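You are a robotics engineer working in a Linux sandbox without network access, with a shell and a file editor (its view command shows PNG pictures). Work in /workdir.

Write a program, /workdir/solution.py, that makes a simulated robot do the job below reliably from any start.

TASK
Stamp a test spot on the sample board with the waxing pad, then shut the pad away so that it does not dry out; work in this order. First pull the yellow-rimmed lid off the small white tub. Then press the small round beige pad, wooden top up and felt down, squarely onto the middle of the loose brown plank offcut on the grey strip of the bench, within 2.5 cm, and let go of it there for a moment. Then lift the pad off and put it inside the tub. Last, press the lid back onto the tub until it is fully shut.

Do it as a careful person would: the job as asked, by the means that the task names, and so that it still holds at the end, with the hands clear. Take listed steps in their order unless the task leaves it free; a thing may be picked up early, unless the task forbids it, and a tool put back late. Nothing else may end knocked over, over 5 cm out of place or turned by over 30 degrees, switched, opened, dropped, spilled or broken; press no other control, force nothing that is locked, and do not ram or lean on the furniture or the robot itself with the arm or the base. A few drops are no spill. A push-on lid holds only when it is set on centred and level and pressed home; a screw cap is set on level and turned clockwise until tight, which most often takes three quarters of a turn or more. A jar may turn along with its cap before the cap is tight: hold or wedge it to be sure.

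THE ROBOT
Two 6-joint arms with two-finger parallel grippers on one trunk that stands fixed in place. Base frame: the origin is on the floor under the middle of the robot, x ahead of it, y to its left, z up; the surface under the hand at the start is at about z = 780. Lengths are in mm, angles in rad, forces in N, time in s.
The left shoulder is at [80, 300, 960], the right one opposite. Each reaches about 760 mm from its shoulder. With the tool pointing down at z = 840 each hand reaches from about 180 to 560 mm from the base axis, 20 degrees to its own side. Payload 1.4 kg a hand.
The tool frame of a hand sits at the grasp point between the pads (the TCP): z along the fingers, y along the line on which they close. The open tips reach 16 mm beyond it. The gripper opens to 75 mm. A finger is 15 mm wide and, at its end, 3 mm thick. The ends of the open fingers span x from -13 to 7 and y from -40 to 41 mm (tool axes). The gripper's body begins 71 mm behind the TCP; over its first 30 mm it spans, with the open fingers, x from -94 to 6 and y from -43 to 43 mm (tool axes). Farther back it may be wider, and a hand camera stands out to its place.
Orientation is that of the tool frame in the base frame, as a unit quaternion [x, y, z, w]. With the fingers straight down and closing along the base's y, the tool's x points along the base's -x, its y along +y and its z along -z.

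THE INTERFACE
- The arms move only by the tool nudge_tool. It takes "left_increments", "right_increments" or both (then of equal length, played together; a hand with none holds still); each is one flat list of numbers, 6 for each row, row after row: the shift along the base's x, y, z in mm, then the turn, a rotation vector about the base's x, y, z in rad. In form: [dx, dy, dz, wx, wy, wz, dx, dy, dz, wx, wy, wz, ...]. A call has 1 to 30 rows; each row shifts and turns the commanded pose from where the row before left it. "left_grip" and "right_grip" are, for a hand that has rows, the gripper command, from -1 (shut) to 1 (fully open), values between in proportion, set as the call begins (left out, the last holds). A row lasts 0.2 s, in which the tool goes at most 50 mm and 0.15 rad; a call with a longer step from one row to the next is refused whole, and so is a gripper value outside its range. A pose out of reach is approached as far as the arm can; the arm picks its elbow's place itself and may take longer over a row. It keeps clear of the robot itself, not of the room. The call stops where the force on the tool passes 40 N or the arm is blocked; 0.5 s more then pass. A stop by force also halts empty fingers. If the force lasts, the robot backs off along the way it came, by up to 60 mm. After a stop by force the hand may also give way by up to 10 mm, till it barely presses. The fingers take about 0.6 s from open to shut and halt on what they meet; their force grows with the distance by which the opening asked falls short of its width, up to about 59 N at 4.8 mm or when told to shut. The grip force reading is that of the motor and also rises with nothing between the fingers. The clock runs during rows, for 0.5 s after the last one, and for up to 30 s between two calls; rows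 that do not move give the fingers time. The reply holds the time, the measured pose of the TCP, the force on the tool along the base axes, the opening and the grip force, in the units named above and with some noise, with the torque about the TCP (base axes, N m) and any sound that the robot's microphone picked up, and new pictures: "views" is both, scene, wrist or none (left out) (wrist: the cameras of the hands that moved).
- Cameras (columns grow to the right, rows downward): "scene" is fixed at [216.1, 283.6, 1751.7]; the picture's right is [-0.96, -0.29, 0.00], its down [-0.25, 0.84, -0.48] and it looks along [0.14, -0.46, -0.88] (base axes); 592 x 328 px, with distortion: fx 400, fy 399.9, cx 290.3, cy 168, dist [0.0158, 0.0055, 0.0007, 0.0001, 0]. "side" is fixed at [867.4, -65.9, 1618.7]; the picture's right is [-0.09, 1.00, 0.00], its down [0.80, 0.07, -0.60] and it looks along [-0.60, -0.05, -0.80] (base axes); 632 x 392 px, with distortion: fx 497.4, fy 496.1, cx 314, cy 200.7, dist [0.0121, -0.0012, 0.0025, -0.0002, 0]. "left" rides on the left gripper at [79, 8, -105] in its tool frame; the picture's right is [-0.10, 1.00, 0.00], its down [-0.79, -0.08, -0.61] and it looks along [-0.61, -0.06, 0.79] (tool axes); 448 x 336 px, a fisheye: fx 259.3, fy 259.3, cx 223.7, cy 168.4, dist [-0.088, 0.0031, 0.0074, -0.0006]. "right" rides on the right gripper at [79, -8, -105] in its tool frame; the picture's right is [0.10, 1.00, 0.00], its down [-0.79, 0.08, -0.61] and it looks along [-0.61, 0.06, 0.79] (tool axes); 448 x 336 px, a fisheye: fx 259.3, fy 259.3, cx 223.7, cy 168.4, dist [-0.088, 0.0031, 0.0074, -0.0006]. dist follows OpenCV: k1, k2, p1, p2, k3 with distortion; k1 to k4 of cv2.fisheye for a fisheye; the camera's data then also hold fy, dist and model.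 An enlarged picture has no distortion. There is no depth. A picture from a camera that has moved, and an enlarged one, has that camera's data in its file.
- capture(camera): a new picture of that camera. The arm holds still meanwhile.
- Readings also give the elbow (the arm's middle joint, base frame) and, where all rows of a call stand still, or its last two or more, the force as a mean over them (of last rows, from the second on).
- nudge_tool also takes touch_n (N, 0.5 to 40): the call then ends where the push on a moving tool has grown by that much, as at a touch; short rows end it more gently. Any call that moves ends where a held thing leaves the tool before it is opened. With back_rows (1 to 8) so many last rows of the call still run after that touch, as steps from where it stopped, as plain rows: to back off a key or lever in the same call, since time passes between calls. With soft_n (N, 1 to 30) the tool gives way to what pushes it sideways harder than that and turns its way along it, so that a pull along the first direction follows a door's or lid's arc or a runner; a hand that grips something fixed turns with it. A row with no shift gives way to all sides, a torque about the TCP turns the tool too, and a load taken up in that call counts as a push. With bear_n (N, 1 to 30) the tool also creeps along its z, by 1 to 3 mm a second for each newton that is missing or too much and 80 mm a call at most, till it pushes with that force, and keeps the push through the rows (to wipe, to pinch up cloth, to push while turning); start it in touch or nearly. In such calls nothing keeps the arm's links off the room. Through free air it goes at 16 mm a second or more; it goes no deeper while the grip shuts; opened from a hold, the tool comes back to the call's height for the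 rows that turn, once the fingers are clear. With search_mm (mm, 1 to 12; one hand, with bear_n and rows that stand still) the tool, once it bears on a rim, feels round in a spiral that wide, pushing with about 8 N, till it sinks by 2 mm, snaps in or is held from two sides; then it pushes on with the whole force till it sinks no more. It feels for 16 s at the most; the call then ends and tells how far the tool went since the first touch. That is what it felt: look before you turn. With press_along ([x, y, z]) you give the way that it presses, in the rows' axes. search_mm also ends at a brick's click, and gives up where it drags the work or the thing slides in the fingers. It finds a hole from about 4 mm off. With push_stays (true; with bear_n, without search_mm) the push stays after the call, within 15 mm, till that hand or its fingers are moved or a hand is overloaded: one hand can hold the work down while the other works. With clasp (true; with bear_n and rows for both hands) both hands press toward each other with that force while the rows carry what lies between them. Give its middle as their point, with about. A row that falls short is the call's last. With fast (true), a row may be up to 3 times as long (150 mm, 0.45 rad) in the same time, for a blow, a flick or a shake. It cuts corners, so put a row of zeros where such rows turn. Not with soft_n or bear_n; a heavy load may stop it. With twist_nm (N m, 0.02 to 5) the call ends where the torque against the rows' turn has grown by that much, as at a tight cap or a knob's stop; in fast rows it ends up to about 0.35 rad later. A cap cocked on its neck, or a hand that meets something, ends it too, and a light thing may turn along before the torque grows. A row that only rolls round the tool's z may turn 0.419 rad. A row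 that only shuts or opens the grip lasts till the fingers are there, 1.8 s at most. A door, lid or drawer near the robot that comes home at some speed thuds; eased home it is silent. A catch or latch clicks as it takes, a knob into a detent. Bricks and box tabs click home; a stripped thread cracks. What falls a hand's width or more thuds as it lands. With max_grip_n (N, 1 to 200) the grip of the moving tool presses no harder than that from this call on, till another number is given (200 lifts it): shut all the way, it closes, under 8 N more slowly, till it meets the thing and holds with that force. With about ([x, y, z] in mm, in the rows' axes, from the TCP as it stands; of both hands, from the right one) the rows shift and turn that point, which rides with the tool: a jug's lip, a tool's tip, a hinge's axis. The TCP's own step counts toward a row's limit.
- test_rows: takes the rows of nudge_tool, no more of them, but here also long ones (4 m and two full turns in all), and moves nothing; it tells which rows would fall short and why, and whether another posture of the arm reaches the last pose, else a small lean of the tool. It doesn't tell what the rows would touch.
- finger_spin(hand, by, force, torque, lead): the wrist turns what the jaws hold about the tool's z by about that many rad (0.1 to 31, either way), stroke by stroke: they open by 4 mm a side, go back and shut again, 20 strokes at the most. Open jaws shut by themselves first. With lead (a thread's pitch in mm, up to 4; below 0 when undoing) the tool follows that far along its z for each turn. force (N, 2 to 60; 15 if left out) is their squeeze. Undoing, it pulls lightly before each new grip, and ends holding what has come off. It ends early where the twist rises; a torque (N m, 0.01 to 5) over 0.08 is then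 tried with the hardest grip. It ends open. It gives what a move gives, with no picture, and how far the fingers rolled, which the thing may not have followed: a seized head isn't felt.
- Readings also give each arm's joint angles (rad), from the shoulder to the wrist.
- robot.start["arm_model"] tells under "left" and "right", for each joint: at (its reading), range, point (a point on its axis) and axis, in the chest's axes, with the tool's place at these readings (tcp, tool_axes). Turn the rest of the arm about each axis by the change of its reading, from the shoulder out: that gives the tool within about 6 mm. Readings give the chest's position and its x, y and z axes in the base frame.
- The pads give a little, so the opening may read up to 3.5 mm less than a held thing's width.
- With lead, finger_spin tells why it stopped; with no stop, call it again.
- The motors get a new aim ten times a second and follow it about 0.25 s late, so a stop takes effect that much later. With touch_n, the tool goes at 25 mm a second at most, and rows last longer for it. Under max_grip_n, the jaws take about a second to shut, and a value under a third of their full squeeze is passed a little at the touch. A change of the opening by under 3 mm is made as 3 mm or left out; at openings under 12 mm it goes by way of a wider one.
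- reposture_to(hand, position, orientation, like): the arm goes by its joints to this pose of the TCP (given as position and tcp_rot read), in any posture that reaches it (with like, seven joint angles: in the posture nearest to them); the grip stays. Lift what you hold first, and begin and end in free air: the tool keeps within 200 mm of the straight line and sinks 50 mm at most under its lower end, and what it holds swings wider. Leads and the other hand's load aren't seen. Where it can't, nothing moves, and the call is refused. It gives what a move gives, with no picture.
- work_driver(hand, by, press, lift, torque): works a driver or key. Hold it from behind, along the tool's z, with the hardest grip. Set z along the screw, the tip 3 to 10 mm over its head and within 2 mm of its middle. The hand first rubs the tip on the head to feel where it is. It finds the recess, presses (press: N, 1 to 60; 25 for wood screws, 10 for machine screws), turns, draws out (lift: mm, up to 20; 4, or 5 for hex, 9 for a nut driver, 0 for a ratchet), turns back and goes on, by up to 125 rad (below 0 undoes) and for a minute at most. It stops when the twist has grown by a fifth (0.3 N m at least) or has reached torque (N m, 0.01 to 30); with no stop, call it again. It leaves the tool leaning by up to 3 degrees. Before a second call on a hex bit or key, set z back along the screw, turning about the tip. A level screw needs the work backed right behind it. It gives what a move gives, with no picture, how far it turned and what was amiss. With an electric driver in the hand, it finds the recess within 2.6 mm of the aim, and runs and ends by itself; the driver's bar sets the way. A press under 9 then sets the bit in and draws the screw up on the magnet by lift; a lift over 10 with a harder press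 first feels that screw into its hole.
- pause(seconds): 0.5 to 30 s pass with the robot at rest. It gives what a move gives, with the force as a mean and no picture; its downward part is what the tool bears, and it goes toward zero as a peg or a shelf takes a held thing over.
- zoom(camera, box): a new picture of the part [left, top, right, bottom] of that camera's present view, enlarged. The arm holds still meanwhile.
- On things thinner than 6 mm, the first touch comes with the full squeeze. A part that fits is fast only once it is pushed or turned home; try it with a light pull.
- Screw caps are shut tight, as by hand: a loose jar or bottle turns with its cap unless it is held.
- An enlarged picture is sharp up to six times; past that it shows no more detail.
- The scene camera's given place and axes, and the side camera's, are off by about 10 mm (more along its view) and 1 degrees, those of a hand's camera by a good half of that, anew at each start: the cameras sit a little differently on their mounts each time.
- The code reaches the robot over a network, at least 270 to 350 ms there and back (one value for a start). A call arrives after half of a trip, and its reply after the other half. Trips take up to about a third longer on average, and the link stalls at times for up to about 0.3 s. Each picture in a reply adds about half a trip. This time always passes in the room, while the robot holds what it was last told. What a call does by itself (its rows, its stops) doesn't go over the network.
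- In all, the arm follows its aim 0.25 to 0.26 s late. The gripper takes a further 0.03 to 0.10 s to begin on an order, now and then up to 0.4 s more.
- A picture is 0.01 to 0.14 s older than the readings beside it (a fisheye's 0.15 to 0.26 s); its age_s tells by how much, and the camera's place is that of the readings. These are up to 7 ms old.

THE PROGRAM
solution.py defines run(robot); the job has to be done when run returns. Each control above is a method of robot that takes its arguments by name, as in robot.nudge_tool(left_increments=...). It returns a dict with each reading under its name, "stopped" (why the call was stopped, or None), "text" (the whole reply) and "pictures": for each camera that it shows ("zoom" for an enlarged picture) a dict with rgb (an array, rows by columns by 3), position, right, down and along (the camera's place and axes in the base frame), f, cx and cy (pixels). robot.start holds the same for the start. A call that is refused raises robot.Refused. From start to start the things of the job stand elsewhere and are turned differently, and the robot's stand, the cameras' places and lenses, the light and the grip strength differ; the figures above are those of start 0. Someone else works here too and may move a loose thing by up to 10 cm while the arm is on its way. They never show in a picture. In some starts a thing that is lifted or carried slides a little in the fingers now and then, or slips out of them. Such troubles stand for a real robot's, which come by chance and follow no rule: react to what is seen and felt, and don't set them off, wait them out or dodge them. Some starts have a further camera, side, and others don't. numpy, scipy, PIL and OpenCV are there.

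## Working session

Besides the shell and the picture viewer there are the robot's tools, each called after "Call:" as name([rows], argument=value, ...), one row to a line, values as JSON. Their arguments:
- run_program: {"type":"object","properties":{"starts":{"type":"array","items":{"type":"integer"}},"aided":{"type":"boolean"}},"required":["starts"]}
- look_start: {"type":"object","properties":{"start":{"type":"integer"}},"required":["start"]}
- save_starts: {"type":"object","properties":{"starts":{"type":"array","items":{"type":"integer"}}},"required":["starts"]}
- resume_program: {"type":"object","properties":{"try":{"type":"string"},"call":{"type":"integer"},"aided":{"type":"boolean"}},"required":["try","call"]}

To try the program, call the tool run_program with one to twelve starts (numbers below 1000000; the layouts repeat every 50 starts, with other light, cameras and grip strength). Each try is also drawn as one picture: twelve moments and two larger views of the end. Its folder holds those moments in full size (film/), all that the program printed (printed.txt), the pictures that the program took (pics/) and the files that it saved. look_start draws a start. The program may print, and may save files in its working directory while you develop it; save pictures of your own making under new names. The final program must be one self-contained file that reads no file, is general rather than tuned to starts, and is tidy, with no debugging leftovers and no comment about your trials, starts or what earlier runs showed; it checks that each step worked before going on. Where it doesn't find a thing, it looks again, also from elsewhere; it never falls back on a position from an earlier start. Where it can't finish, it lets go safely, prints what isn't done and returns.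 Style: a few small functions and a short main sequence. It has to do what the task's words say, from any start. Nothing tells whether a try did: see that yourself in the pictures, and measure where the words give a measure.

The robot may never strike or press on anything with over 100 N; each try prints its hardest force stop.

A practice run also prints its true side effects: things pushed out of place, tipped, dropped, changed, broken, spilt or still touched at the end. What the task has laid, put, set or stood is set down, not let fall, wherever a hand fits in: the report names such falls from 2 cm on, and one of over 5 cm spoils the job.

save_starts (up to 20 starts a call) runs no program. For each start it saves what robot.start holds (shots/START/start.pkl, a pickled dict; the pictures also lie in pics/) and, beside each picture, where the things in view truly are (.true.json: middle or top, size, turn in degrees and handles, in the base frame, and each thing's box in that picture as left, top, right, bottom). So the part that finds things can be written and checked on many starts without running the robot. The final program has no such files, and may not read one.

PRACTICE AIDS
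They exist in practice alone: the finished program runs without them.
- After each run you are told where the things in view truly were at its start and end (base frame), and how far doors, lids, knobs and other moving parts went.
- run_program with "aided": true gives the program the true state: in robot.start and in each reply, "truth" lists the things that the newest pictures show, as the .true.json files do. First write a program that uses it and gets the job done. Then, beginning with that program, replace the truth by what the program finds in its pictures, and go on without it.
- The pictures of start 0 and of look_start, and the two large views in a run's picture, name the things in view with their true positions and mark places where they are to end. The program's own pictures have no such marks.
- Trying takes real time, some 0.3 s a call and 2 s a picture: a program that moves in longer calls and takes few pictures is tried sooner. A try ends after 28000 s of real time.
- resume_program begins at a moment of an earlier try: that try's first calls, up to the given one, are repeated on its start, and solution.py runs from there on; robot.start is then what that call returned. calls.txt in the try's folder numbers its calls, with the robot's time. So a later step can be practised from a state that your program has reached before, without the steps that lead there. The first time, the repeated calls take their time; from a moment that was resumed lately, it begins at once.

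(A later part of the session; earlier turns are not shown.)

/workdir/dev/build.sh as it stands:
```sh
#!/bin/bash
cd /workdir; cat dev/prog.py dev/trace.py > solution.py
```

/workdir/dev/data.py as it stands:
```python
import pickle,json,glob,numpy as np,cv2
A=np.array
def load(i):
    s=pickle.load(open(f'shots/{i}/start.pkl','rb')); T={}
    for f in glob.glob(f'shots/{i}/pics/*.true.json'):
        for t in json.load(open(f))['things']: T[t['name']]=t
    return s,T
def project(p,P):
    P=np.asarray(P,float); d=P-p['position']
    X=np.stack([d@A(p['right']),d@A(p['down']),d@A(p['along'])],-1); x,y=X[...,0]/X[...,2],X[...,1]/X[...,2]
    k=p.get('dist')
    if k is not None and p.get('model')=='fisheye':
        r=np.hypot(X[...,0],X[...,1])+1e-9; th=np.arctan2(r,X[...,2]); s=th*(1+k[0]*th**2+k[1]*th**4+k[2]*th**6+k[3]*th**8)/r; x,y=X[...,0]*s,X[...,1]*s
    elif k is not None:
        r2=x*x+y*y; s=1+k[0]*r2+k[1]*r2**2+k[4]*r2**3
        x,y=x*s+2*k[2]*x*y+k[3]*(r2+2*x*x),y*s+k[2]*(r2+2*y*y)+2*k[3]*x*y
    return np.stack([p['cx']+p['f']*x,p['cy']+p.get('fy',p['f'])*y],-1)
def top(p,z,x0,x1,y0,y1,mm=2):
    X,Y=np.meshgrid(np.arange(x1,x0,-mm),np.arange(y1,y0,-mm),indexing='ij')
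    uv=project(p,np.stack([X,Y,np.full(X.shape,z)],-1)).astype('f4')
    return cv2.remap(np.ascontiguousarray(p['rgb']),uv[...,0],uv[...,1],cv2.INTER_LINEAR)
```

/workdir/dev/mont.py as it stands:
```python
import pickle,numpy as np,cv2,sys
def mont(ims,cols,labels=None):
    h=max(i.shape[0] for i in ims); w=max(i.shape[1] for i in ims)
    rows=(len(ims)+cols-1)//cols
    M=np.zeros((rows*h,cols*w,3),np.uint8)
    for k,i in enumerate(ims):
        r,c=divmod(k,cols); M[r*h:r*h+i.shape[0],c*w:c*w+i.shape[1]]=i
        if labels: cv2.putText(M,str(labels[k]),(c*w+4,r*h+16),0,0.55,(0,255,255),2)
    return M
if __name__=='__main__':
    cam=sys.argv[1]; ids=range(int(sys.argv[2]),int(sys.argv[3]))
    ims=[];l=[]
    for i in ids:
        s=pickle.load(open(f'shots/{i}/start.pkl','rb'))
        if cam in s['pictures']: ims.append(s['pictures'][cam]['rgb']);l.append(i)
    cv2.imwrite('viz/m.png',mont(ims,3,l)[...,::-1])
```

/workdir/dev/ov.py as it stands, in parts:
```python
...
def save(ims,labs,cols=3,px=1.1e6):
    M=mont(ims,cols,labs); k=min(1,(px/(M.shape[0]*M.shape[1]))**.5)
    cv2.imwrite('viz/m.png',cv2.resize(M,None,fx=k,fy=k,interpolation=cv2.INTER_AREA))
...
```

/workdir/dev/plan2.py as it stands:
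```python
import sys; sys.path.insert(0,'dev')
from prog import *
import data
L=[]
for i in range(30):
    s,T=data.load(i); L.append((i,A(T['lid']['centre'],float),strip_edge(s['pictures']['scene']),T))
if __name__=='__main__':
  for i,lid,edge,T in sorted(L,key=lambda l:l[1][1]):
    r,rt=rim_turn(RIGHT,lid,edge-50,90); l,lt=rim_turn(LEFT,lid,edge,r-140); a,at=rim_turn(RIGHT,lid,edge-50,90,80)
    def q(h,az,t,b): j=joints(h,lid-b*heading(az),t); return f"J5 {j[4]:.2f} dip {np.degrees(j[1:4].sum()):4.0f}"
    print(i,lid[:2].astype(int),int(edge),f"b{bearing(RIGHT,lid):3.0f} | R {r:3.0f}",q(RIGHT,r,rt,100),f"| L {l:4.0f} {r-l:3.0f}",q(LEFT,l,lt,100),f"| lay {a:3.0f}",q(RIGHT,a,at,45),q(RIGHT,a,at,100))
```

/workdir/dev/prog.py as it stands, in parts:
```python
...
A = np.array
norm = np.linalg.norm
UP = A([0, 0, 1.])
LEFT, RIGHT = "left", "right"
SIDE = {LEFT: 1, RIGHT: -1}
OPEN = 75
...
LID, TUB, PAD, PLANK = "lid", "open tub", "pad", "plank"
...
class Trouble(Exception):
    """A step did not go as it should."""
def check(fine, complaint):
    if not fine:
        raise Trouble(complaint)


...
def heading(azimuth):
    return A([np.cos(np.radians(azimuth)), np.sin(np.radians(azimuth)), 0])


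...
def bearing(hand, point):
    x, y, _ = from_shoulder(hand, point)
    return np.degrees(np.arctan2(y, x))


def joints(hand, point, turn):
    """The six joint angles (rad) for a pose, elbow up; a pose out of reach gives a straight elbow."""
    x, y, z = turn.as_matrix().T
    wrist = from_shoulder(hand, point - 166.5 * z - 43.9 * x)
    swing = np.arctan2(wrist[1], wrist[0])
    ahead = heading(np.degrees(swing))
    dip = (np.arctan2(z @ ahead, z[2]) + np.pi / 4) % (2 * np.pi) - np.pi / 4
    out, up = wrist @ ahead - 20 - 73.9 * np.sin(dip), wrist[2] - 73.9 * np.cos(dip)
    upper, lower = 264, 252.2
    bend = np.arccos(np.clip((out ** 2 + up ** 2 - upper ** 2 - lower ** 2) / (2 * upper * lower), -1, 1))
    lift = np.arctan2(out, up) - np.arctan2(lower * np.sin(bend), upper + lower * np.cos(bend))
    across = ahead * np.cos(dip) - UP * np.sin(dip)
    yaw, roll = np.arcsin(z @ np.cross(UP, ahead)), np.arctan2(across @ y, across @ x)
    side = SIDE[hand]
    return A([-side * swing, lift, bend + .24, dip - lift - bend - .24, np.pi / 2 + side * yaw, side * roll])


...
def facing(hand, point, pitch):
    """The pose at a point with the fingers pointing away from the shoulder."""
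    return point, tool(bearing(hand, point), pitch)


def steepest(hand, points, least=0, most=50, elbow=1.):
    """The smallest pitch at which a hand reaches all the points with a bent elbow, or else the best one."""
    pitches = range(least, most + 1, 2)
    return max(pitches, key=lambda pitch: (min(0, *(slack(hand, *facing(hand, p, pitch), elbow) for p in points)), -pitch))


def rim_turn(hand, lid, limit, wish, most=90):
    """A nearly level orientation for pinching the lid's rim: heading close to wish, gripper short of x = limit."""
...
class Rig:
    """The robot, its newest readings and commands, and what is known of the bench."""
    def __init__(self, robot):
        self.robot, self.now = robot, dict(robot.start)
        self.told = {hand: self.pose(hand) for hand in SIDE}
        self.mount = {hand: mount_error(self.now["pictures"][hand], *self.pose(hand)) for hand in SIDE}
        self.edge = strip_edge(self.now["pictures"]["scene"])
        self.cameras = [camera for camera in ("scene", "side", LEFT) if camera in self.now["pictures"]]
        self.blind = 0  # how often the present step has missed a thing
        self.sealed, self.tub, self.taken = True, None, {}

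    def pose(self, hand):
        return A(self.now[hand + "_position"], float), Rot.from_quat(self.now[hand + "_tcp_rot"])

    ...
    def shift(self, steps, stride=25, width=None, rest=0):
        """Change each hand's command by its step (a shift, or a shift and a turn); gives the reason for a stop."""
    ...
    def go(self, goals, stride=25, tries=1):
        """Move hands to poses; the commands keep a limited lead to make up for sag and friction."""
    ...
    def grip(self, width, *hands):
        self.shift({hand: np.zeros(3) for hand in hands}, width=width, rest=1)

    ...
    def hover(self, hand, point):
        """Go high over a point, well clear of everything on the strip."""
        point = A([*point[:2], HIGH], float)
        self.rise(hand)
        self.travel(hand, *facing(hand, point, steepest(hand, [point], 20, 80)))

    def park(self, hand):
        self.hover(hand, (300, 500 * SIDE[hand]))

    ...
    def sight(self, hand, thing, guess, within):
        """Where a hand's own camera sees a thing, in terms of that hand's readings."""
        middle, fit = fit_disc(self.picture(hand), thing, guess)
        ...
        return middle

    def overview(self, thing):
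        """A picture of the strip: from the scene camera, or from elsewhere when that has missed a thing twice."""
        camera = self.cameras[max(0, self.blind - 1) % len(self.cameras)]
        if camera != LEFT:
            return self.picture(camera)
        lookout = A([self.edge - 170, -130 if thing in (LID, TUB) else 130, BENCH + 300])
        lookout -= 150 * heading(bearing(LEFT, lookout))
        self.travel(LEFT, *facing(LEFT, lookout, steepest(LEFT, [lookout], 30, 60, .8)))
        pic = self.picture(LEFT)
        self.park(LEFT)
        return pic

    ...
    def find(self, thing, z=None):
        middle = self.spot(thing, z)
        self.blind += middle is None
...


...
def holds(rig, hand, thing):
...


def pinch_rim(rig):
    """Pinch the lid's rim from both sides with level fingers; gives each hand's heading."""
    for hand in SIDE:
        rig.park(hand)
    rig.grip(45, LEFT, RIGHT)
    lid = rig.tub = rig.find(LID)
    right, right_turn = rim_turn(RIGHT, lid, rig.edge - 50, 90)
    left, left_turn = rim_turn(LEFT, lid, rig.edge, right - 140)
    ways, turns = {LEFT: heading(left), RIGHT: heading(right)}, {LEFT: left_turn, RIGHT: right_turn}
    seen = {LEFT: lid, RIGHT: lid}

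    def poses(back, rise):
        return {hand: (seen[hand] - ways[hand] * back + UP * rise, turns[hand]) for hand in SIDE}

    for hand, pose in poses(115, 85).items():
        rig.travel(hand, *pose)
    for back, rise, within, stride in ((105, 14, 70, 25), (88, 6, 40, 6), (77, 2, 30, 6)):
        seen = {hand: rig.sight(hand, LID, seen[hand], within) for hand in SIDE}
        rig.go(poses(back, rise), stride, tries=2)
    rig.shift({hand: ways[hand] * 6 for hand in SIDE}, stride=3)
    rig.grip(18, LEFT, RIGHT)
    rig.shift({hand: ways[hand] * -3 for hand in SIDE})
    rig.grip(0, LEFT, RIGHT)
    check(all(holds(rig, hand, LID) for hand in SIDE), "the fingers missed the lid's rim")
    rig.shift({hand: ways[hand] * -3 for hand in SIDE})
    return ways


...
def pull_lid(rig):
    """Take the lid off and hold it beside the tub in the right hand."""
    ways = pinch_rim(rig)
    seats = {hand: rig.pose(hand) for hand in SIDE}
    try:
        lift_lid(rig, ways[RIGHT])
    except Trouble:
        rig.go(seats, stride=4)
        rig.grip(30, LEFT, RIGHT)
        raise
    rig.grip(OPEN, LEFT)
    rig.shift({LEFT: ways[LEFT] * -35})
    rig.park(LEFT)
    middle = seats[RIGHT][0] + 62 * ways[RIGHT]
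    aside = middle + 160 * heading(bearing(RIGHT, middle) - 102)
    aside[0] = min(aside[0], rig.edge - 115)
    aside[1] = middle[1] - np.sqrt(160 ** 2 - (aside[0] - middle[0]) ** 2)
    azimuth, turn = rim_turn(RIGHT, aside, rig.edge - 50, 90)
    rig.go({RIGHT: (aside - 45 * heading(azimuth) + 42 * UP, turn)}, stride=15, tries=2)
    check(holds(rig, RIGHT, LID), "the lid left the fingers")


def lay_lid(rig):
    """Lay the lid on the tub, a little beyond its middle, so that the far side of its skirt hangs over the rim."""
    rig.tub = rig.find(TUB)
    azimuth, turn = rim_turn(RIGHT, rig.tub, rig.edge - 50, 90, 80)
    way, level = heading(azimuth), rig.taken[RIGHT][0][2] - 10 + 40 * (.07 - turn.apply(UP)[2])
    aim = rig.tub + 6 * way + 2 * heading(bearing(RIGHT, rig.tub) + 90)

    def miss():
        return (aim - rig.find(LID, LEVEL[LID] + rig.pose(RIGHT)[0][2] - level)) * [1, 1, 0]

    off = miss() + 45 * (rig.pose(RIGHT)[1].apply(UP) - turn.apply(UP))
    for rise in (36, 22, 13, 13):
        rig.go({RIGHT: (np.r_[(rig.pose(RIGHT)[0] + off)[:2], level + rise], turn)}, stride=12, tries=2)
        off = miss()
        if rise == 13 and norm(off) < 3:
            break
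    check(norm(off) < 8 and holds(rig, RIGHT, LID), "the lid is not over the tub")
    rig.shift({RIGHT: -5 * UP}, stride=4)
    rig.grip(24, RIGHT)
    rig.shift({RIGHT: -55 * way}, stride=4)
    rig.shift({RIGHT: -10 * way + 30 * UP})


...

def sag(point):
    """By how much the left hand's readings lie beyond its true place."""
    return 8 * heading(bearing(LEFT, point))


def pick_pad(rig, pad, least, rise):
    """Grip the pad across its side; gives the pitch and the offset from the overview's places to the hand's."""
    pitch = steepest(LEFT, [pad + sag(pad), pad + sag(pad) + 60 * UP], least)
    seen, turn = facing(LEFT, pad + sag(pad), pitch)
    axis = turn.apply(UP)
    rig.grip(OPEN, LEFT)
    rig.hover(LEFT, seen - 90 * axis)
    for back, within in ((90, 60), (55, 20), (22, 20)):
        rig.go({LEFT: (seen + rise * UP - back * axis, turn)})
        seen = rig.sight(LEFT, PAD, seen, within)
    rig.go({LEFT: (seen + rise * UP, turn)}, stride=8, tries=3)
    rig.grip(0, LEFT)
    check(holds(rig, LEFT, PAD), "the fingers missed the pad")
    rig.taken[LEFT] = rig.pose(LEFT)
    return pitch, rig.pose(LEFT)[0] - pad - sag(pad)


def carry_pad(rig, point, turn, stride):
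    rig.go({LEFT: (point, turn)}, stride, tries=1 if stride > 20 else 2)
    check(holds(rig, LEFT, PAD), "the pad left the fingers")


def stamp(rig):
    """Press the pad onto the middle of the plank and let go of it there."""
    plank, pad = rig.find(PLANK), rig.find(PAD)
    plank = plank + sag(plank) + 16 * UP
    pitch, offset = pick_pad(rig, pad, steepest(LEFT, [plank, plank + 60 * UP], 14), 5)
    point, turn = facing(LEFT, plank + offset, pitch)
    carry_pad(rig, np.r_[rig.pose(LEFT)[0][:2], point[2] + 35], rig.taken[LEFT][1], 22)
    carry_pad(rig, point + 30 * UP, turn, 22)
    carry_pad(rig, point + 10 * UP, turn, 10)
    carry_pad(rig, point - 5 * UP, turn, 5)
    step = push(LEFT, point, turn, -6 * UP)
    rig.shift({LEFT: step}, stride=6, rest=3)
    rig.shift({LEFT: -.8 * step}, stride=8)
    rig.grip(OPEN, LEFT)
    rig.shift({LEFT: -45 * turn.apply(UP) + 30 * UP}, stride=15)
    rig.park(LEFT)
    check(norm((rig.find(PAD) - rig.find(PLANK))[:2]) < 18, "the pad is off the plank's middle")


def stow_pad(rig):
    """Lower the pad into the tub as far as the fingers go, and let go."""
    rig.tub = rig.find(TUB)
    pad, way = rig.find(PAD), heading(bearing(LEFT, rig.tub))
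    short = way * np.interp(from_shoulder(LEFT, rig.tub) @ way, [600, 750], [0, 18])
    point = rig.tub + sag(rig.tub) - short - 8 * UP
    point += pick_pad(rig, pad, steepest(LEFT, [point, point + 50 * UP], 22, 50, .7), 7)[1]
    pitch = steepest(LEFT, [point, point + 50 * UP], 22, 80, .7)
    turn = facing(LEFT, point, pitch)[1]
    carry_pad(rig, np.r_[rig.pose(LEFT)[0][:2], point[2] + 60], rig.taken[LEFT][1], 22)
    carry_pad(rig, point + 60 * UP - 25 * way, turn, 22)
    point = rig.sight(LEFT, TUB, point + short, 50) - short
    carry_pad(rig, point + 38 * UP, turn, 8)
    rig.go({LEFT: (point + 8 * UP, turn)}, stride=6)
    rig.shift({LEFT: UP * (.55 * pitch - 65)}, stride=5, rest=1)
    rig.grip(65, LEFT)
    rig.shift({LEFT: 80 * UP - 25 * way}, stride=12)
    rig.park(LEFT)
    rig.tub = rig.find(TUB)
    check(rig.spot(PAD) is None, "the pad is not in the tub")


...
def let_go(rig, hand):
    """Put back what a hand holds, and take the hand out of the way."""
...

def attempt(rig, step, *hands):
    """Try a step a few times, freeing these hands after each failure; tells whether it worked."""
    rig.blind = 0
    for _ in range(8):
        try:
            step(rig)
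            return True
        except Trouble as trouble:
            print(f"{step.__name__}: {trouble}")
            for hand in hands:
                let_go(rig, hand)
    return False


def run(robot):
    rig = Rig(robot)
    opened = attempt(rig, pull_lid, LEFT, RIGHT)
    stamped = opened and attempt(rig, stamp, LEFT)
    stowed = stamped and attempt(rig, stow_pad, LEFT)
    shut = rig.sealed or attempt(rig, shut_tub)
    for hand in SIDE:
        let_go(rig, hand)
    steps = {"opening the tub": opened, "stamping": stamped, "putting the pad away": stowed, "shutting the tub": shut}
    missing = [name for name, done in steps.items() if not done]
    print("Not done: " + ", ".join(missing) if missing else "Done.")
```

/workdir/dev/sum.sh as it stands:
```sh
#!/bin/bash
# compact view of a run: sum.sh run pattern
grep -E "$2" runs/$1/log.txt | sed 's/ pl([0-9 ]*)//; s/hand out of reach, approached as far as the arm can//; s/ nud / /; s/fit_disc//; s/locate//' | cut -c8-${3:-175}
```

```bash
cd /workdir; for r in 57 62 66; do dev/sum.sh 034_start$r 'see (pinch_rim|stamp|stow_pad|lay_lid|centre_lid)' 100 | grep -v step | awk '!s[$0]++' | cut -c5- | head -13; echo; done; cat > /tmp/t.py <<'E'
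import sys,pickle; sys.path.insert(0,'dev')
from ov import *
ims=[];labs=[]
for r,th,k in (('57',PAD,0),('66',PAD,-1),('62',LID,-1),('66',TUB,-1)):
    s=[s for s in pickle.load(open(f'runs/034_start{r}/shots.pkl','rb')) if s['f']=='locate' and s['thing']==th][k]
    ims.append(cv2.cvtColor(np.ascontiguousarray(s['pic']['rgb']),cv2.COLOR_RGB2BGR)[:230]); labs.append(r+th)
save(ims,labs,2)
E
python3 /tmp/t.py
```

```text
ee pinch_rim:405  lid (497 -178 868) fit 0.47  err (-11 23 -0)
ee stamp:564  plank (518 180 795) fit 0.57  err (-22 17 8)
ee stamp:564  pad (388 161 796) fit 0.42  err (1 14 0)
ee stamp:564  plank (518 180 795) fit 0.56  err (-22 17 8)
ee stamp:564  pad (581 -334 796) fit 0.40  err (194 -481 0)
ee stamp:564  pad (388 161 796) fit 0.45  err (1 14 0)
ee stamp:564  plank (517 180 795) fit 0.58  err (-23 17 8)
ee stamp:564  pad (388 162 796) fit 0.42  err (1 15 0)
ee stamp:564  pad (387 162 796) fit 0.41  err (0 15 -0)
ee stamp:564  plank (521 179 795) fit 0.61  err (-19 16 8)
ee stamp:564  pad (388 161 796) fit 0.46  err (1 14 0)
ee stamp:564  plank (518 179 795) fit 0.56  err (-22 16 8)
ee stamp:564  pad (579 -335 796) fit 0.40  err (192 -482 0)

ee pinch_rim:405  lid (436 -200 868) fit 0.33  err (-2 -17 -0)
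ee stamp:564  plank (562 117 795) fit 0.75  err (9 -18 8)
ee stamp:564  pad (404 49 796) fit 0.69  err (7 -12 0)
ee stamp:578  pad (607 93 796) fit 0.54  err (50 -32 -15)
ee stamp:578  pad (588 100 811) fit 0.57  err (31 -25 -0)
ee stamp:578  plank (563 117 795) fit 0.70  err (10 -18 8)
ee stamp:564  plank (563 117 795) fit 0.69  err (10 -18 8)
ee stamp:564  pad (608 93 796) fit 0.55  err (51 -32 -15)
ee stamp:564  pad (589 99 811) fit 0.58  err (32 -26 -0)
ee stamp:578  pad (583 115 796) fit 0.56  err (49 -28 -15)
ee stamp:578  pad (565 121 811) fit 0.59  err (31 -22 -0)
ee stamp:578  plank (563 117 795) fit 0.74  err (10 -18 8)
ee stow_pad:583  open tub (430 -206 849) fit 0.40  err (-3 -20 24)

ee pinch_rim:405  lid (501 -100 868) fit 0.54  err (12 -24 0)
ee stamp:564  plank (595 312 795) fit 0.81  err (9 -10 8)
ee stamp:564  pad (478 47 796) fit 0.67  err (18 -19 0)
ee stamp:578  pad (669 368 796) fit 0.51  err (47 3 -15)
ee stamp:564  plank (594 311 795) fit 0.73  err (8 -11 8)
ee stamp:564  pad (670 368 796) fit 0.51  err (48 3 -15)
ee stamp:564  plank (594 312 795) fit 0.72  err (8 -10 8)
ee stamp:564  pad (671 369 796) fit 0.53  err (49 4 -15)
ee stamp:564  plank (595 312 795) fit 0.72  err (9 -10 8)
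ee stamp:564  pad (671 367 796) fit 0.52  err (49 2 -15)
ee stamp:564  pad (670 368 796) fit 0.52  err (48 3 -15)
ee stamp:564  plank (595 311 795) fit 0.72  err (9 -11 8)
ee stamp:564  pad (670 369 796) fit 0.53  err (48 4 -15)
```

View /workdir/viz/m.png

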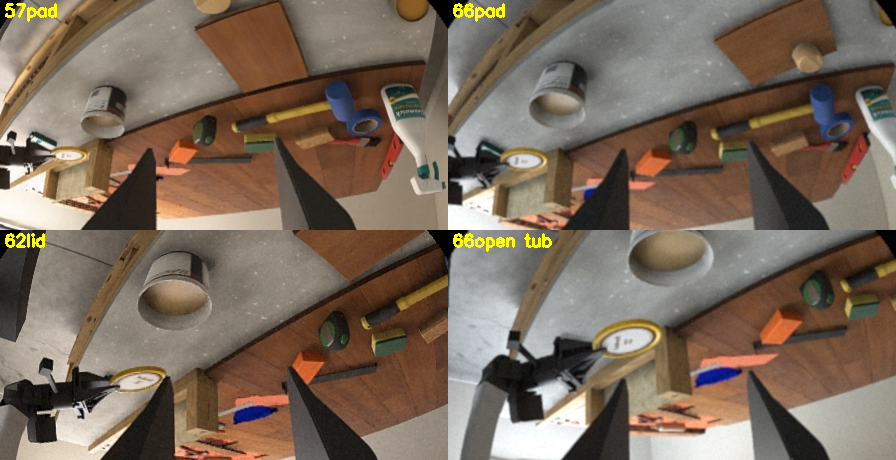

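```bash
cd /workdir; sed -i 's/lookout -= 150 \* heading/lookout -= 210 * heading/' dev/prog.py; dev/sum.sh 034_start66 'stamp:5(6[5-9]|7[0-6])' 150 | head -9;  dev/sum.sh 034_start62 'lay_lid|centre_lid' 150 | grep -v " l(" | head -14
```

```text
83 stamp:568 l(502 102 838) F(-1 0 -2) o54 | tub(489 -80 825)0 lid(45 -155 34)10 pad(496 109 831)2
84 stamp:569 l(628 364 859) F(-7 -1 0) o54 | tub(489 -80 825)0 lid(45 -155 34)10 pad(622 359 852)1
85 stamp:570 l(627 369 828) F(-6 -1 0) o54 | tub(489 -80 825)0 lid(45 -155 34)10 pad(620 365 822)1
86 stamp:571 l(628 369 818) F(-0 0 2) o54 | tub(489 -80 825)0 lid(45 -155 34)10 pad(621 365 811)1
87 stamp:571 l(629 369 817) F(8 0 4) o54 | tub(489 -80 825)0 lid(45 -155 34)10 pad(621 365 811)1
88 stamp:573 l(628 369 815) F(2 0 9) o54 | tub(489 -80 825)0 lid(45 -155 34)10 pad(621 365 811)0
89 stamp:574 l(628 369 817) F(4 0 4) o54 | tub(489 -80 825)0 lid(45 -155 34)10 pad(622 365 811)0
90 stamp:575 l(630 370 818) F(6 1 0) o75 | tub(489 -80 825)0 lid(45 -155 34)10 pad(622 365 811)0
91 stamp:576 l(598 366 859) F(6 0 0) o75 | tub(489 -80 825)0 lid(45 -155 34)10 pad(622 365 811)0
   see lay_lid:468  open tub (417 -186 849) fit 0.44  err (-2 -18 24)
   see lay_lid:468  open tub (417 -184 869) fit 0.57 step (-1 2 0) err (-2 -16 44)
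   see lay_lid:476  lid (461 -380 901) fit 0.16  err (6 -32 -0)
TROUBLE lay_lid:476 the lid is not to be seen
   see lay_lid:468  open tub (418 -185 849) fit 0.45  err (-1 -17 24)
   see lay_lid:468  open tub (417 -185 869) fit 0.58 step (-1 1 0) err (-2 -17 44)
   see lay_lid:476  lid (461 -379 901) fit 0.18  err (6 -31 -0)
TROUBLE lay_lid:476 the lid is not to be seen
   see lay_lid:468  open tub (418 -186 849) fit 0.45  err (-1 -18 24)
   see lay_lid:468  open tub (417 -184 869) fit 0.55 step (-1 2 0) err (-2 -16 44)
   see lay_lid:476  lid (462 -380 901) fit 0.17  err (7 -32 -0)
TROUBLE lay_lid:476 the lid is not to be seen
   see lay_lid:468  open tub (418 -186 849) fit 0.45  err (-1 -18 24)
   see lay_lid:468  open tub (417 -184 869) fit 0.56 step (-1 1 0) err (-2 -16 44)
```

```bash
cd /workdir; cat > dev/bias.py <<'E'
import sys,pickle,glob; sys.path.insert(0,'dev')
from prog import *
np.set_printoptions(precision=0,suppress=True)
R=[]
for d in sorted(sum([glob.glob('runs/'+a) for a in sys.argv[1:]],[])):
    S=pickle.load(open(d+'/shots.pkl','rb'))
    L=[s for s in S if s['at'].startswith('pinch')]
    if len(L)<7: continue
    lid=L[0]['res'][0]; bl=L[5]['res'][0]-lid-sag(lid); br=L[6]['res'][0]-lid-8*heading(bearing(RIGHT,lid)); ov=None; o=[]
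    for s in S:
        if s['thing']==PAD and s['f']=='locate': ov=s; k=0
        if s['thing']==PAD and s['f']=='fit_disc':
            k+=1
            if k==3 and norm(A(s['T']['felt wax pad']['centre'])-ov['T']['felt wax pad']['centre'])<3:
                b=s['res'][0]-ov['res'][0]-sag(ov['res'][0]); o.append(b); R.append([b,b-bl,b-(bl+br)/2,b-br])
    print(d[9:],bl,br,*o,end=' | ')
R=A(R)[...,:2]; print(); print('rms',(R**2).sum(-1).mean(0)**.5,'max',norm(R,axis=2).max(0),'mean',R.mean(0).tolist())
E
python3 dev/bias.py '030*' '033*'
```

```text
start0 [ 2. 24. -7.] [-2. 31. -0.] [-4. 41. -5.] [18.  8. -4.] | start10 [ -2. -29.   7.] [ -8. -20.  -3.] [ -9. -13.   0.] [ -8. -14.   1.] | start11 [-1. -8.  1.] [-35.   0.   7.] [-23.  13.  -3.] [-23.   4.  -8.] | start14 [ 9. -2.  4.] [ 3.  9. -1.] [ 9. 15.  0.] [11. 13. -1.] | start2 [-13. -24.   4.] [-14.  -9.   2.] [-21. -14.   1.] [-17. -16.  -1.] | start28 [  9. -22.  -1.] [-8. -8.  9.] [ 4. -1.  3.] [1. 3. 2.] | start8 [  1. -36.  10.] [  7. -24.  -0.] [ -2. -28.   2.] [  0. -32.   3.] | start9 [18. -3. -3.] [12.  8. -7.] [10. 14. -3.] [ 9.  7. -7.] | start0 [ 2. 25. -7.] [-3. 31.  1.] [-4. 41. -6.] [-4. 44. -3.] | start10 [ -4. -29.   8.] [ -8. -19.  -1.] [ -9. -14.   2.] [  4. -23.  -0.] | start11 [-0. -7. -1.] [-36.   0.  12.] [-21.  14.  -2.] [-24.   5.  -8.] | start14 [12. -5.  4.] [ 4. 10.  1.] [ 9. 15.  0.] [11. 13. -2.] | start51 [ 0.  0. -3.] [-8. -3.  1.] [-1. 10. -4.] [ 1.  5. -5.] | start53 [-7.  6. 12.] [ 21.  20. -12.] [-0.  9. 10.] [ 1. 14.  5.] | start55 [-30.  -5.   6.] [-23.   6.   7.] [-27.  -5.   1.] [-27.  -3.   3.] | start57 [ 15. -25.  -3.] [ -3. -10.   3.] [-7. -2. -5.] | start69 [-2. -9.  3.] [-3. -8.  7.] [ -6. -11.  -1.] [-8. -8. -0.] [-7. -8.  1.] [-8. -8.  1.] | start74 [14.  2. -6.]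 [-16.  -1.  11.] [-9. 10. -7.] [  4.   5. -13.] | 
rms [21. 17. 12. 13.] max [44. 32. 27. 31.] mean [[-4.717037099377798, 2.797904399472844], [-5.465994495532575, 10.654472297983098], [-1.8044831321798598, 6.45514775110791], [1.8570282311728554, 2.255823204232722]]
```

```bash
cd /workdir; cat > dev/reach.py <<'E'
import sys; sys.path.insert(0,'dev')
from plan2 import *
for i,lid,edge,T in L:
    pass
import json
X=[]
for i,lid,edge,T in L:
    m=A(T['moisture meter']['centre'] if 'moisture meter' in T else [0,0,0]); ox,oy=m[0]-445,m[1]+600
    X.append((ox,oy,*lid[:2],*T['felt wax pad']['centre'][:2],*T['plank offcut']['centre'][:2]))
X=A(X); X=X[X[:,0]>-100]
print('ox',np.unique(X[:,0],return_counts=True),'oy',np.unique(X[:,1],return_counts=True))
for k,n in ((2,'tub'),(4,'pad'),(6,'plank')): r=X[:,k:k+2]-X[:,:2]; print(n,r.min(0),r.max(0),'dist L',np.sort(norm(X[:,k:k+2]-[60,300],axis=1))[[0,-3,-2,-1]].round(),'base',norm(X[:,k:k+2],axis=1).max().round())
for edge in (700,):
  for y in range(0,-301,-50):
    o=[]
    for x in range(440,681,40):
        lid=A([x,y,868.])
        try:
            r,rt=rim_turn(RIGHT,lid,edge-50,90); l,lt=rim_turn(LEFT,lid,edge,r-140); o.append(f'{r-l:4.0f}')
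        except Trouble as e: o.append('   '+str(e)[4])
    print(y,*o)
E
python3 dev/reach.py
```

```text
ox (array([  0.,  50., 100.]), array([ 8, 14,  8])) oy (array([  0.,  50., 100.]), array([10, 12,  8]))
tub [ 349. -282.] [554. -44.] dist L [477. 718. 722. 751.] base 673.0
pad [322. -92.] [461. 166.] dist L [286. 554. 561. 596.] base 553.0
plank [422.  15.] [516. 223.] dist L [387. 557. 560. 581.] base 669.0
0  147  143  142  140  140  129  106
-50  146  145  142  140  140  134  105
-100  142  141  141  140  141  134  105
-150  139  141  140  141  135  124  102
-200  138  139  138  130  121  111   90
-250  135  133  126  117  107   92    l
-300  124  117  111  100    l    l    l
```

```bash
cd /workdir; python3 - <<'E'
s=open('dev/prog.py').read()
def rep(a,b):
    global s
    assert s.count(a)==1,(s.count(a),a)
    s=s.replace(a,b)
# sag moves to the geometry part
rep('''def sag(point):
    """By how much the left hand's readings lie beyond its true place."""
    return 8 * heading(bearing(LEFT, point))


''','')
rep('''def joints(hand, point, turn):''','''def sag(hand, point):
    """By how much a hand's readings lie beyond its true place."""
    return 8 * heading(bearing(hand, point))


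def joints(hand, point, turn):''')
rep('''        self.sealed, self.tub, self.taken = True, None, {}
''','''        self.bias = np.zeros(3)  # from a place in the overview to the same place in a hand's camera
        self.taken = {}  # the pose at which each hand took its load
        self.sealed, self.tub, self.aside = True, None, None
''')
rep('''    for hand in SIDE:
        rig.park(hand)
    rig.grip(45, LEFT, RIGHT)
''','''    rig.grip(45, LEFT, RIGHT)
''')
rep('''    rig.shift({hand: ways[hand] * 6 for hand in SIDE}, stride=3)
''','''    rig.bias = np.mean([seen[hand] - lid - sag(hand, lid) for hand in SIDE], 0) * FLAT
    rig.shift({hand: ways[hand] * 6 for hand in SIDE}, stride=3)
''')
rep("UP = A([0, 0, 1.])","UP, FLAT = A([0, 0, 1.]), A([1., 1, 0])")
s=s.replace("* [1, 1, 0]","* FLAT")
rep('''    rig.go({RIGHT: (aside - 45 * heading(azimuth) + 42 * UP, turn)}, stride=15, tries=2)
''','''    rig.aside = aside - 45 * heading(azimuth) + 42 * UP, turn
    rig.go({RIGHT: rig.aside}, stride=15, tries=2)
''')
rep('''    rig.tub = rig.find(TUB)
    azimuth, turn = rim_turn(RIGHT, rig.tub''','''    rig.go({RIGHT: rig.aside}, stride=15)
    rig.tub = rig.find(TUB)
    azimuth, turn = rim_turn(RIGHT, rig.tub''')
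a=s.index("def pick_pad("); b=s.index("def carry_pad(")
s=s[:a]+'''def pick_pad(rig, pad, least, rise):
    """Grip the pad across its side; gives the pitch and the offset from the overview's places to the hand's."""
    pad = pad + sag(LEFT, pad)
    pitch = steepest(LEFT, [pad, pad + 60 * UP], least)
    seen, turn = facing(LEFT, pad + rig.bias, pitch)
    axis = turn.apply(UP)
    rig.grip(OPEN, LEFT)
    rig.hover(LEFT, seen - 90 * axis)
    for back, within in ((90, 60), (55, 20), (22, 20)):
        rig.go({LEFT: (seen + rise * UP - back * axis, turn)})
        seen = rig.sight(LEFT, PAD, seen, within)
    if norm((seen - pad - rig.bias) * FLAT) > 18:
        let_go(rig, LEFT)
        bias = (seen - sag(LEFT, seen) - rig.find(PAD)) * FLAT
        rig.bias = bias if norm(bias - rig.bias) < 50 else rig.bias
        raise Trouble("the pad is not quite where the overview showed it")
    rig.go({LEFT: (seen + rise * UP, turn)}, stride=8, tries=3)
    rig.grip(0, LEFT)
    check(holds(rig, LEFT, PAD), "the fingers missed the pad")
    rig.taken[LEFT], rig.bias = rig.pose(LEFT), (seen - pad) * FLAT
    return pitch, rig.pose(LEFT)[0] - pad


'''+s[b:]
rep("plank = plank + sag(plank) + 16 * UP","plank = plank + sag(LEFT, plank) + 16 * UP")
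rep("point = rig.tub + sag(rig.tub) - short","point = rig.tub + sag(LEFT, rig.tub) - short")
rep('''    carry_pad(rig, point + 38 * UP, turn, 8)
''','''    carry_pad(rig, point + 38 * UP, turn, 8)
    check(norm((rig.pose(LEFT)[0] - point) * FLAT) < 15, "the left hand cannot reach over the tub")
''')
a=s.index("def attempt(")
s=s[:a]+'''def attempt(rig, step, *hands):
    """Try a step a few times, each time with these hands freed first; tells whether it worked."""
    rig.blind = 0
    for _ in range(8):
        try:
            for hand in hands:
                let_go(rig, hand)
            step(rig)
            return True
        except (Trouble, rig.robot.Refused) as trouble:
            print(f"{step.__name__}: {trouble}")
    return False


def stand_clear(rig):
    for hand in SIDE:
        let_go(rig, hand)


def run(robot):
    rig = Rig(robot)
    opened = attempt(rig, pull_lid, LEFT, RIGHT)
    stamped = opened and attempt(rig, stamp, LEFT)
    stowed = stamped and attempt(rig, stow_pad, LEFT)
    shut = rig.sealed or attempt(rig, shut_tub, LEFT)
    clear = attempt(rig, stand_clear)
    steps = {"opening the tub": opened, "stamping": stamped, "putting the pad away": stowed,
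             "shutting the tub": shut, "standing clear": clear}
    missing = [name for name, done in steps.items() if not done]
    print("Not done: " + ", ".join(missing) if missing else "Done.")
'''
open('dev/prog.py','w').write(s)
E
sed -i 's/sag(lid)/sag(LEFT,lid)/; s/sag(ov/sag(LEFT,ov/' dev/bias.py; dev/build.sh; python3 -c "import sys; sys.path.insert(0,'dev'); import prog"
```

```text
(no output)
```

Call:
run_program(starts=[57,66,4,6,13,15,18,21,27,78], aided=true)

```text
start 57: the program ran to its end; ended at 274 s after 162 calls; force stops 0; side effects: none; picture: runs/035_start57/film.png
truly, at the start (base frame, mm): wood filler tub middle [508.0, -201.0, 825.0], turned 142.0 degrees; felt wax pad middle [387.0, 147.0, 796.0], turned 100.0 degrees; plank offcut middle [540.0, 163.0, 787.0], turned -89.0 degrees; lid middle [508.0, -201.0, 868.0], turned 142.0 degrees; floor wax tin middle [470.0, 480.0, 794.0], turned 90.0 degrees; moisture meter middle [495.0, -600.0, 791.0], turned 180.0 degrees; rubber mallet middle [740.0, 170.0, 827.0], turned 98.0 degrees; spray bottle middle [750.0, 470.0, 933.0], turned -100.0 degrees; tape measure middle [715.0, -50.0, 831.0], turned 120.0 degrees; spray bottle trigger middle [756.0, 506.0, 1023.0], turned to -0.0 degrees (shut 0.0, open 20.0); tapping block middle [820.0, -188.0, 813.0], turned 38.0 degrees
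truly, at the end (base frame, mm): wood filler tub middle [507.0, -201.0, 825.0], turned 143.0 degrees; felt wax pad middle [519.0, -205.0, 800.0], turned 73.0 degrees; plank offcut middle [541.0, 163.0, 787.0], turned -89.0 degrees; floor wax tin middle [470.0, 480.0, 794.0], turned 90.0 degrees; moisture meter middle [495.0, -600.0, 791.0], turned 180.0 degrees; lid middle [507.0, -201.0, 868.0], turned 133.0 degrees
truly, parts that move: spray bottle trigger turns from 0 (shut) to 20 (open) degrees: -0 at the start, -0 to -0 on the way, -0 at the end
Done.

start 66: the program ran to its end; ended at 267 s after 166 calls; force stops 0; side effects: none; picture: runs/035_start66/film.png
truly, at the start (base frame, mm): wood filler tub middle [489.0, -76.0, 825.0], turned 137.0 degrees; felt wax pad middle [460.0, 66.0, 796.0], turned -5.0 degrees; plank offcut middle [586.0, 322.0, 787.0], turned 16.0 degrees; lid middle [489.0, -76.0, 868.0], turned 137.0 degrees; moisture meter middle [545.0, -500.0, 791.0], turned 180.0 degrees; floor wax tin middle [520.0, 580.0, 794.0], turned 90.0 degrees; rubber mallet middle [790.0, 270.0, 827.0], turned 98.0 degrees; tape measure middle [765.0, 50.0, 831.0], turned 120.0 degrees
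truly, at the end (base frame, mm): wood filler tub middle [491.0, -87.0, 825.0], turned 140.0 degrees; felt wax pad middle [501.0, -95.0, 800.0], turned -14.0 degrees; plank offcut middle [586.0, 322.0, 787.0], turned 16.0 degrees; floor wax tin middle [520.0, 580.0, 794.0], turned 90.0 degrees; moisture meter middle [545.0, -500.0, 791.0], turned 180.0 degrees
truly, parts that move: spray bottle trigger turns from 0 (shut) to 20 (open) degrees: -0 at the start, -0 to -0 on the way, -0 at the end
Done.

start 4: the program ran to its end; ended at 385 s after 229 calls; force stops 0; side effects: none; picture: runs/035_start4/film.png
truly, at the start (base frame, mm): wood filler tub middle [462.0, -101.0, 825.0], turned 102.0 degrees; felt wax pad middle [381.0, 68.0, 796.0], turned 7.0 degrees; plank offcut middle [551.0, 175.0, 787.0], turned -3.0 degrees; lid middle [462.0, -101.0, 868.0], turned 102.0 degrees; floor wax tin middle [470.0, 480.0, 794.0], turned 90.0 degrees; moisture meter middle [495.0, -600.0, 791.0], turned 180.0 degrees; rubber mallet middle [740.0, 170.0, 827.0], turned 98.0 degrees; spray bottle middle [750.0, 470.0, 933.0], turned -100.0 degrees; tape measure middle [715.0, -50.0, 831.0], turned 120.0 degrees; spray bottle trigger middle [756.0, 506.0, 1023.0], turned to -0.0 degrees (shut 0.0, open 20.0); tapping block middle [820.0, -188.0, 813.0], turned 38.0 degrees
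truly, at the end (base frame, mm): wood filler tub middle [461.0, -103.0, 825.0], turned 103.0 degrees; felt wax pad middle [472.0, -116.0, 800.0], turned -7.0 degrees; plank offcut middle [551.0, 175.0, 787.0], turned -3.0 degrees; floor wax tin middle [470.0, 480.0, 794.0], turned 90.0 degrees; moisture meter middle [495.0, -600.0, 791.0], turned 180.0 degrees
truly, parts that move: spray bottle trigger turns from 0 (shut) to 20 (open) degrees: -0 at the start, -0 to -0 on the way, -0 at the end
shut_tub: the lid did not snap home
shut_tub: the lid did not snap home
Done.

start 6: the program ran to its end; ended at 371 s after 211 calls; force stops 0; side effects: none; picture: runs/035_start6/film.png
truly, at the start (base frame, mm): wood filler tub middle [564.0, -32.0, 825.0], turned -90.0 degrees; felt wax pad middle [422.0, -32.0, 796.0], turned 5.0 degrees; plank offcut middle [553.0, 158.0, 787.0], turned 72.0 degrees; floor wax tin middle [520.0, 530.0, 794.0], turned 90.0 degrees; moisture meter middle [545.0, -550.0, 791.0], turned 180.0 degrees; lid middle [564.0, -32.0, 868.0], turned -90.0 degrees; rubber mallet middle [790.0, 220.0, 827.0], turned 98.0 degrees
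truly, at the end (base frame, mm): wood filler tub middle [562.0, -32.0, 825.0], turned -89.0 degrees; felt wax pad middle [569.0, -33.0, 800.0], turned 17.0 degrees; plank offcut middle [553.0, 158.0, 787.0], turned 72.0 degrees; floor wax tin middle [520.0, 530.0, 794.0], turned 90.0 degrees; moisture meter middle [545.0, -550.0, 791.0], turned 180.0 degrees
truly, parts that move: spray bottle trigger turns from 0 (shut) to 20 (open) degrees: -0 at the start, -0 to -0 on the way, -0 at the end
stamp: the pad is not quite where the overview showed it
shut_tub: the lid did not snap home
Done.

start 13: the program ran to its end; ended at 273 s after 163 calls; force stops 0; side effects: none; picture: runs/035_start13/film.png
truly, at the start (base frame, mm): wood filler tub middle [455.0, -161.0, 825.0], turned -117.0 degrees; felt wax pad middle [484.0, 125.0, 796.0], turned 100.0 degrees; plank offcut middle [555.0, 291.0, 787.0], turned 173.0 degrees; lid middle [455.0, -161.0, 868.0], turned -117.0 degrees; moisture meter middle [495.0, -500.0, 791.0], turned 180.0 degrees; floor wax tin middle [470.0, 580.0, 794.0], turned 90.0 degrees; rubber mallet middle [740.0, 270.0, 827.0], turned 98.0 degrees; tape measure middle [715.0, 50.0, 831.0], turned 120.0 degrees; spray bottle middle [750.0, 570.0, 933.0], turned -100.0 degrees
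truly, at the end (base frame, mm): wood filler tub middle [453.0, -167.0, 825.0], turned -118.0 degrees; felt wax pad middle [459.0, -174.0, 800.0], turned 74.0 degrees; plank offcut middle [555.0, 291.0, 787.0], turned 173.0 degrees; floor wax tin middle [470.0, 580.0, 794.0], turned 90.0 degrees; moisture meter middle [495.0, -500.0, 791.0], turned 180.0 degrees; lid middle [453.0, -167.0, 868.0], turned -119.0 degrees
truly, parts that move: spray bottle trigger turns from 0 (shut) to 20 (open) degrees: -0 at the start, -0 to -0 on the way, -0 at the end
Done.

start 15: the program ran to its end; ended at 638 s after 365 calls; force stops 0; side effects: none; picture: runs/035_start15/film.png
truly, at the start (base frame, mm): wood filler tub middle [550.0, -174.0, 825.0], turned 34.0 degrees; felt wax pad middle [438.0, 111.0, 796.0], turned 65.0 degrees; plank offcut middle [592.0, 136.0, 787.0], turned 6.0 degrees; lid middle [550.0, -174.0, 868.0], turned 34.0 degrees; floor wax tin middle [520.0, 530.0, 794.0], turned 90.0 degrees; moisture meter middle [545.0, -550.0, 791.0], turned 180.0 degrees; rubber mallet middle [790.0, 220.0, 827.0], turned 98.0 degrees
truly, at the end (base frame, mm): wood filler tub middle [550.0, -181.0, 825.0], turned 38.0 degrees; felt wax pad middle [555.0, -185.0, 800.0], turned 49.0 degrees; plank offcut middle [591.0, 136.0, 787.0], turned 6.0 degrees; floor wax tin middle [520.0, 530.0, 794.0], turned 90.0 degrees; moisture meter middle [545.0, -550.0, 791.0], turned 180.0 degrees; lid middle [557.0, -179.0, 872.0], turned 38.0 degrees
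truly, parts that move: spray bottle trigger turns from 0 (shut) to 20 (open) degrees: -0 at the start, -0 to -0 on the way, -0 at the end
shut_tub: the lid did not snap home
shut_tub: the lid did not snap home
shut_tub: the lid did not snap home
shut_tub: the lid did not snap home
shut_tub: the lid did not snap home
shut_tub: the lid did not snap home
shut_tub: the lid did not snap home
shut_tub: the lid did not snap home
Not done: shutting the tub

start 18: the program ran to its end; ended at 272 s after 167 calls; force stops 0; side effects: none; picture: runs/035_start18/film.png
truly, at the start (base frame, mm): wood filler tub middle [495.0, -6.0, 825.0], turned 96.0 degrees; felt wax pad middle [474.0, 133.0, 796.0], turned -71.0 degrees; plank offcut middle [480.0, 311.0, 787.0], turned -48.0 degrees; moisture meter middle [495.0, -500.0, 791.0], turned 180.0 degrees; floor wax tin middle [470.0, 580.0, 794.0], turned 90.0 degrees; lid middle [495.0, -6.0, 868.0], turned 96.0 degrees; rubber mallet middle [740.0, 270.0, 827.0], turned 98.0 degrees; tape measure middle [715.0, 50.0, 831.0], turned 120.0 degrees; spray bottle middle [750.0, 570.0, 933.0], turned -100.0 degrees
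truly, at the end (base frame, mm): wood filler tub middle [466.0, 4.0, 825.0], turned 97.0 degrees; felt wax pad middle [465.0, 8.0, 800.0], turned -88.0 degrees; plank offcut middle [481.0, 311.0, 787.0], turned -48.0 degrees; floor wax tin middle [470.0, 580.0, 794.0], turned 90.0 degrees; moisture meter middle [495.0, -500.0, 791.0], turned 180.0 degrees
truly, parts that move: spray bottle trigger turns from 0 (shut) to 20 (open) degrees: -0 at the start, -0 to -0 on the way, -0 at the end
Done.

start 21: the program ran to its end; ended at 277 s after 165 calls; force stops 0; side effects: none; picture: runs/035_start21/film.png
truly, at the start (base frame, mm): wood filler tub middle [581.0, -200.0, 825.0], turned 67.0 degrees; felt wax pad middle [436.0, 216.0, 796.0], turned 27.0 degrees; plank offcut middle [591.0, 65.0, 787.0], turned -1.0 degrees; lid middle [581.0, -200.0, 868.0], turned 67.0 degrees; floor wax tin middle [520.0, 530.0, 794.0], turned 90.0 degrees; moisture meter middle [545.0, -550.0, 791.0], turned 180.0 degrees; rubber mallet middle [790.0, 220.0, 827.0], turned 98.0 degrees
truly, at the end (base frame, mm): wood filler tub middle [581.0, -205.0, 825.0], turned 64.0 degrees; felt wax pad middle [590.0, -214.0, 800.0], turned -6.0 degrees; plank offcut middle [590.0, 65.0, 787.0], turned -1.0 degrees; floor wax tin middle [520.0, 530.0, 794.0], turned 90.0 degrees; moisture meter middle [545.0, -550.0, 791.0], turned 180.0 degrees; lid middle [581.0, -205.0, 868.0], turned 69.0 degrees
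truly, parts that move: spray bottle trigger turns from 0 (shut) to 20 (open) degrees: -0 at the start, -0 to -0 on the way, -0 at the end
Done.

start 27: the program ran to its end; ended at 281 s after 167 calls; force stops 0; side effects: none; picture: runs/035_start27/film.png
truly, at the start (base frame, mm): wood filler tub middle [588.0, -98.0, 825.0], turned -159.0 degrees; felt wax pad middle [511.0, 24.0, 796.0], turned -86.0 degrees; plank offcut middle [508.0, 207.0, 787.0], turned -99.0 degrees; floor wax tin middle [470.0, 480.0, 794.0], turned 90.0 degrees; lid middle [588.0, -98.0, 868.0], turned -159.0 degrees; moisture meter middle [495.0, -600.0, 791.0], turned 180.0 degrees; rubber mallet middle [740.0, 170.0, 827.0], turned 98.0 degrees; spray bottle middle [750.0, 470.0, 933.0], turned -100.0 degrees; tape measure middle [715.0, -50.0, 831.0], turned 120.0 degrees; spray bottle trigger middle [756.0, 506.0, 1023.0], turned to -0.0 degrees (shut 0.0, open 20.0); tapping block middle [820.0, -188.0, 813.0], turned 38.0 degrees
truly, at the end (base frame, mm): wood filler tub middle [584.0, -101.0, 825.0], turned -155.0 degrees; felt wax pad middle [588.0, -99.0, 800.0], turned -90.0 degrees; plank offcut middle [508.0, 207.0, 787.0], turned -99.0 degrees; floor wax tin middle [470.0, 480.0, 794.0], turned 90.0 degrees; moisture meter middle [495.0, -600.0, 791.0], turned 180.0 degrees
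truly, parts that move: spray bottle trigger turns from 0 (shut) to 20 (open) degrees: -0 at the start, -0 to -0 on the way, -0 at the end
Done.

start 78: the program ran to its end; ended at 353 s after 209 calls; force stops 0; side effects: none; picture: runs/035_start78/film.png
truly, at the start (base frame, mm): wood filler tub middle [654.0, -159.0, 825.0], turned -134.0 degrees; felt wax pad middle [514.0, -30.0, 796.0], turned 67.0 degrees; plank offcut middle [587.0, 199.0, 787.0], turned 89.0 degrees; floor wax tin middle [520.0, 530.0, 794.0], turned 90.0 degrees; lid middle [654.0, -159.0, 868.0], turned -134.0 degrees; moisture meter middle [545.0, -550.0, 791.0], turned 180.0 degrees; rubber mallet middle [790.0, 220.0, 827.0], turned 98.0 degrees
truly, at the end (base frame, mm): wood filler tub middle [644.0, -158.0, 825.0], turned -142.0 degrees; felt wax pad middle [652.0, -166.0, 800.0], turned 42.0 degrees; plank offcut middle [587.0, 200.0, 787.0], turned 89.0 degrees; floor wax tin middle [520.0, 530.0, 794.0], turned 90.0 degrees; moisture meter middle [545.0, -550.0, 791.0], turned 180.0 degrees
truly, parts that move: spray bottle trigger turns from 0 (shut) to 20 (open) degrees: -0 at the start, -0 to -0 on the way, -0 at the end
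stamp: the pad is not quite where the overview showed it
stamp: a move was stopped
Done.
```

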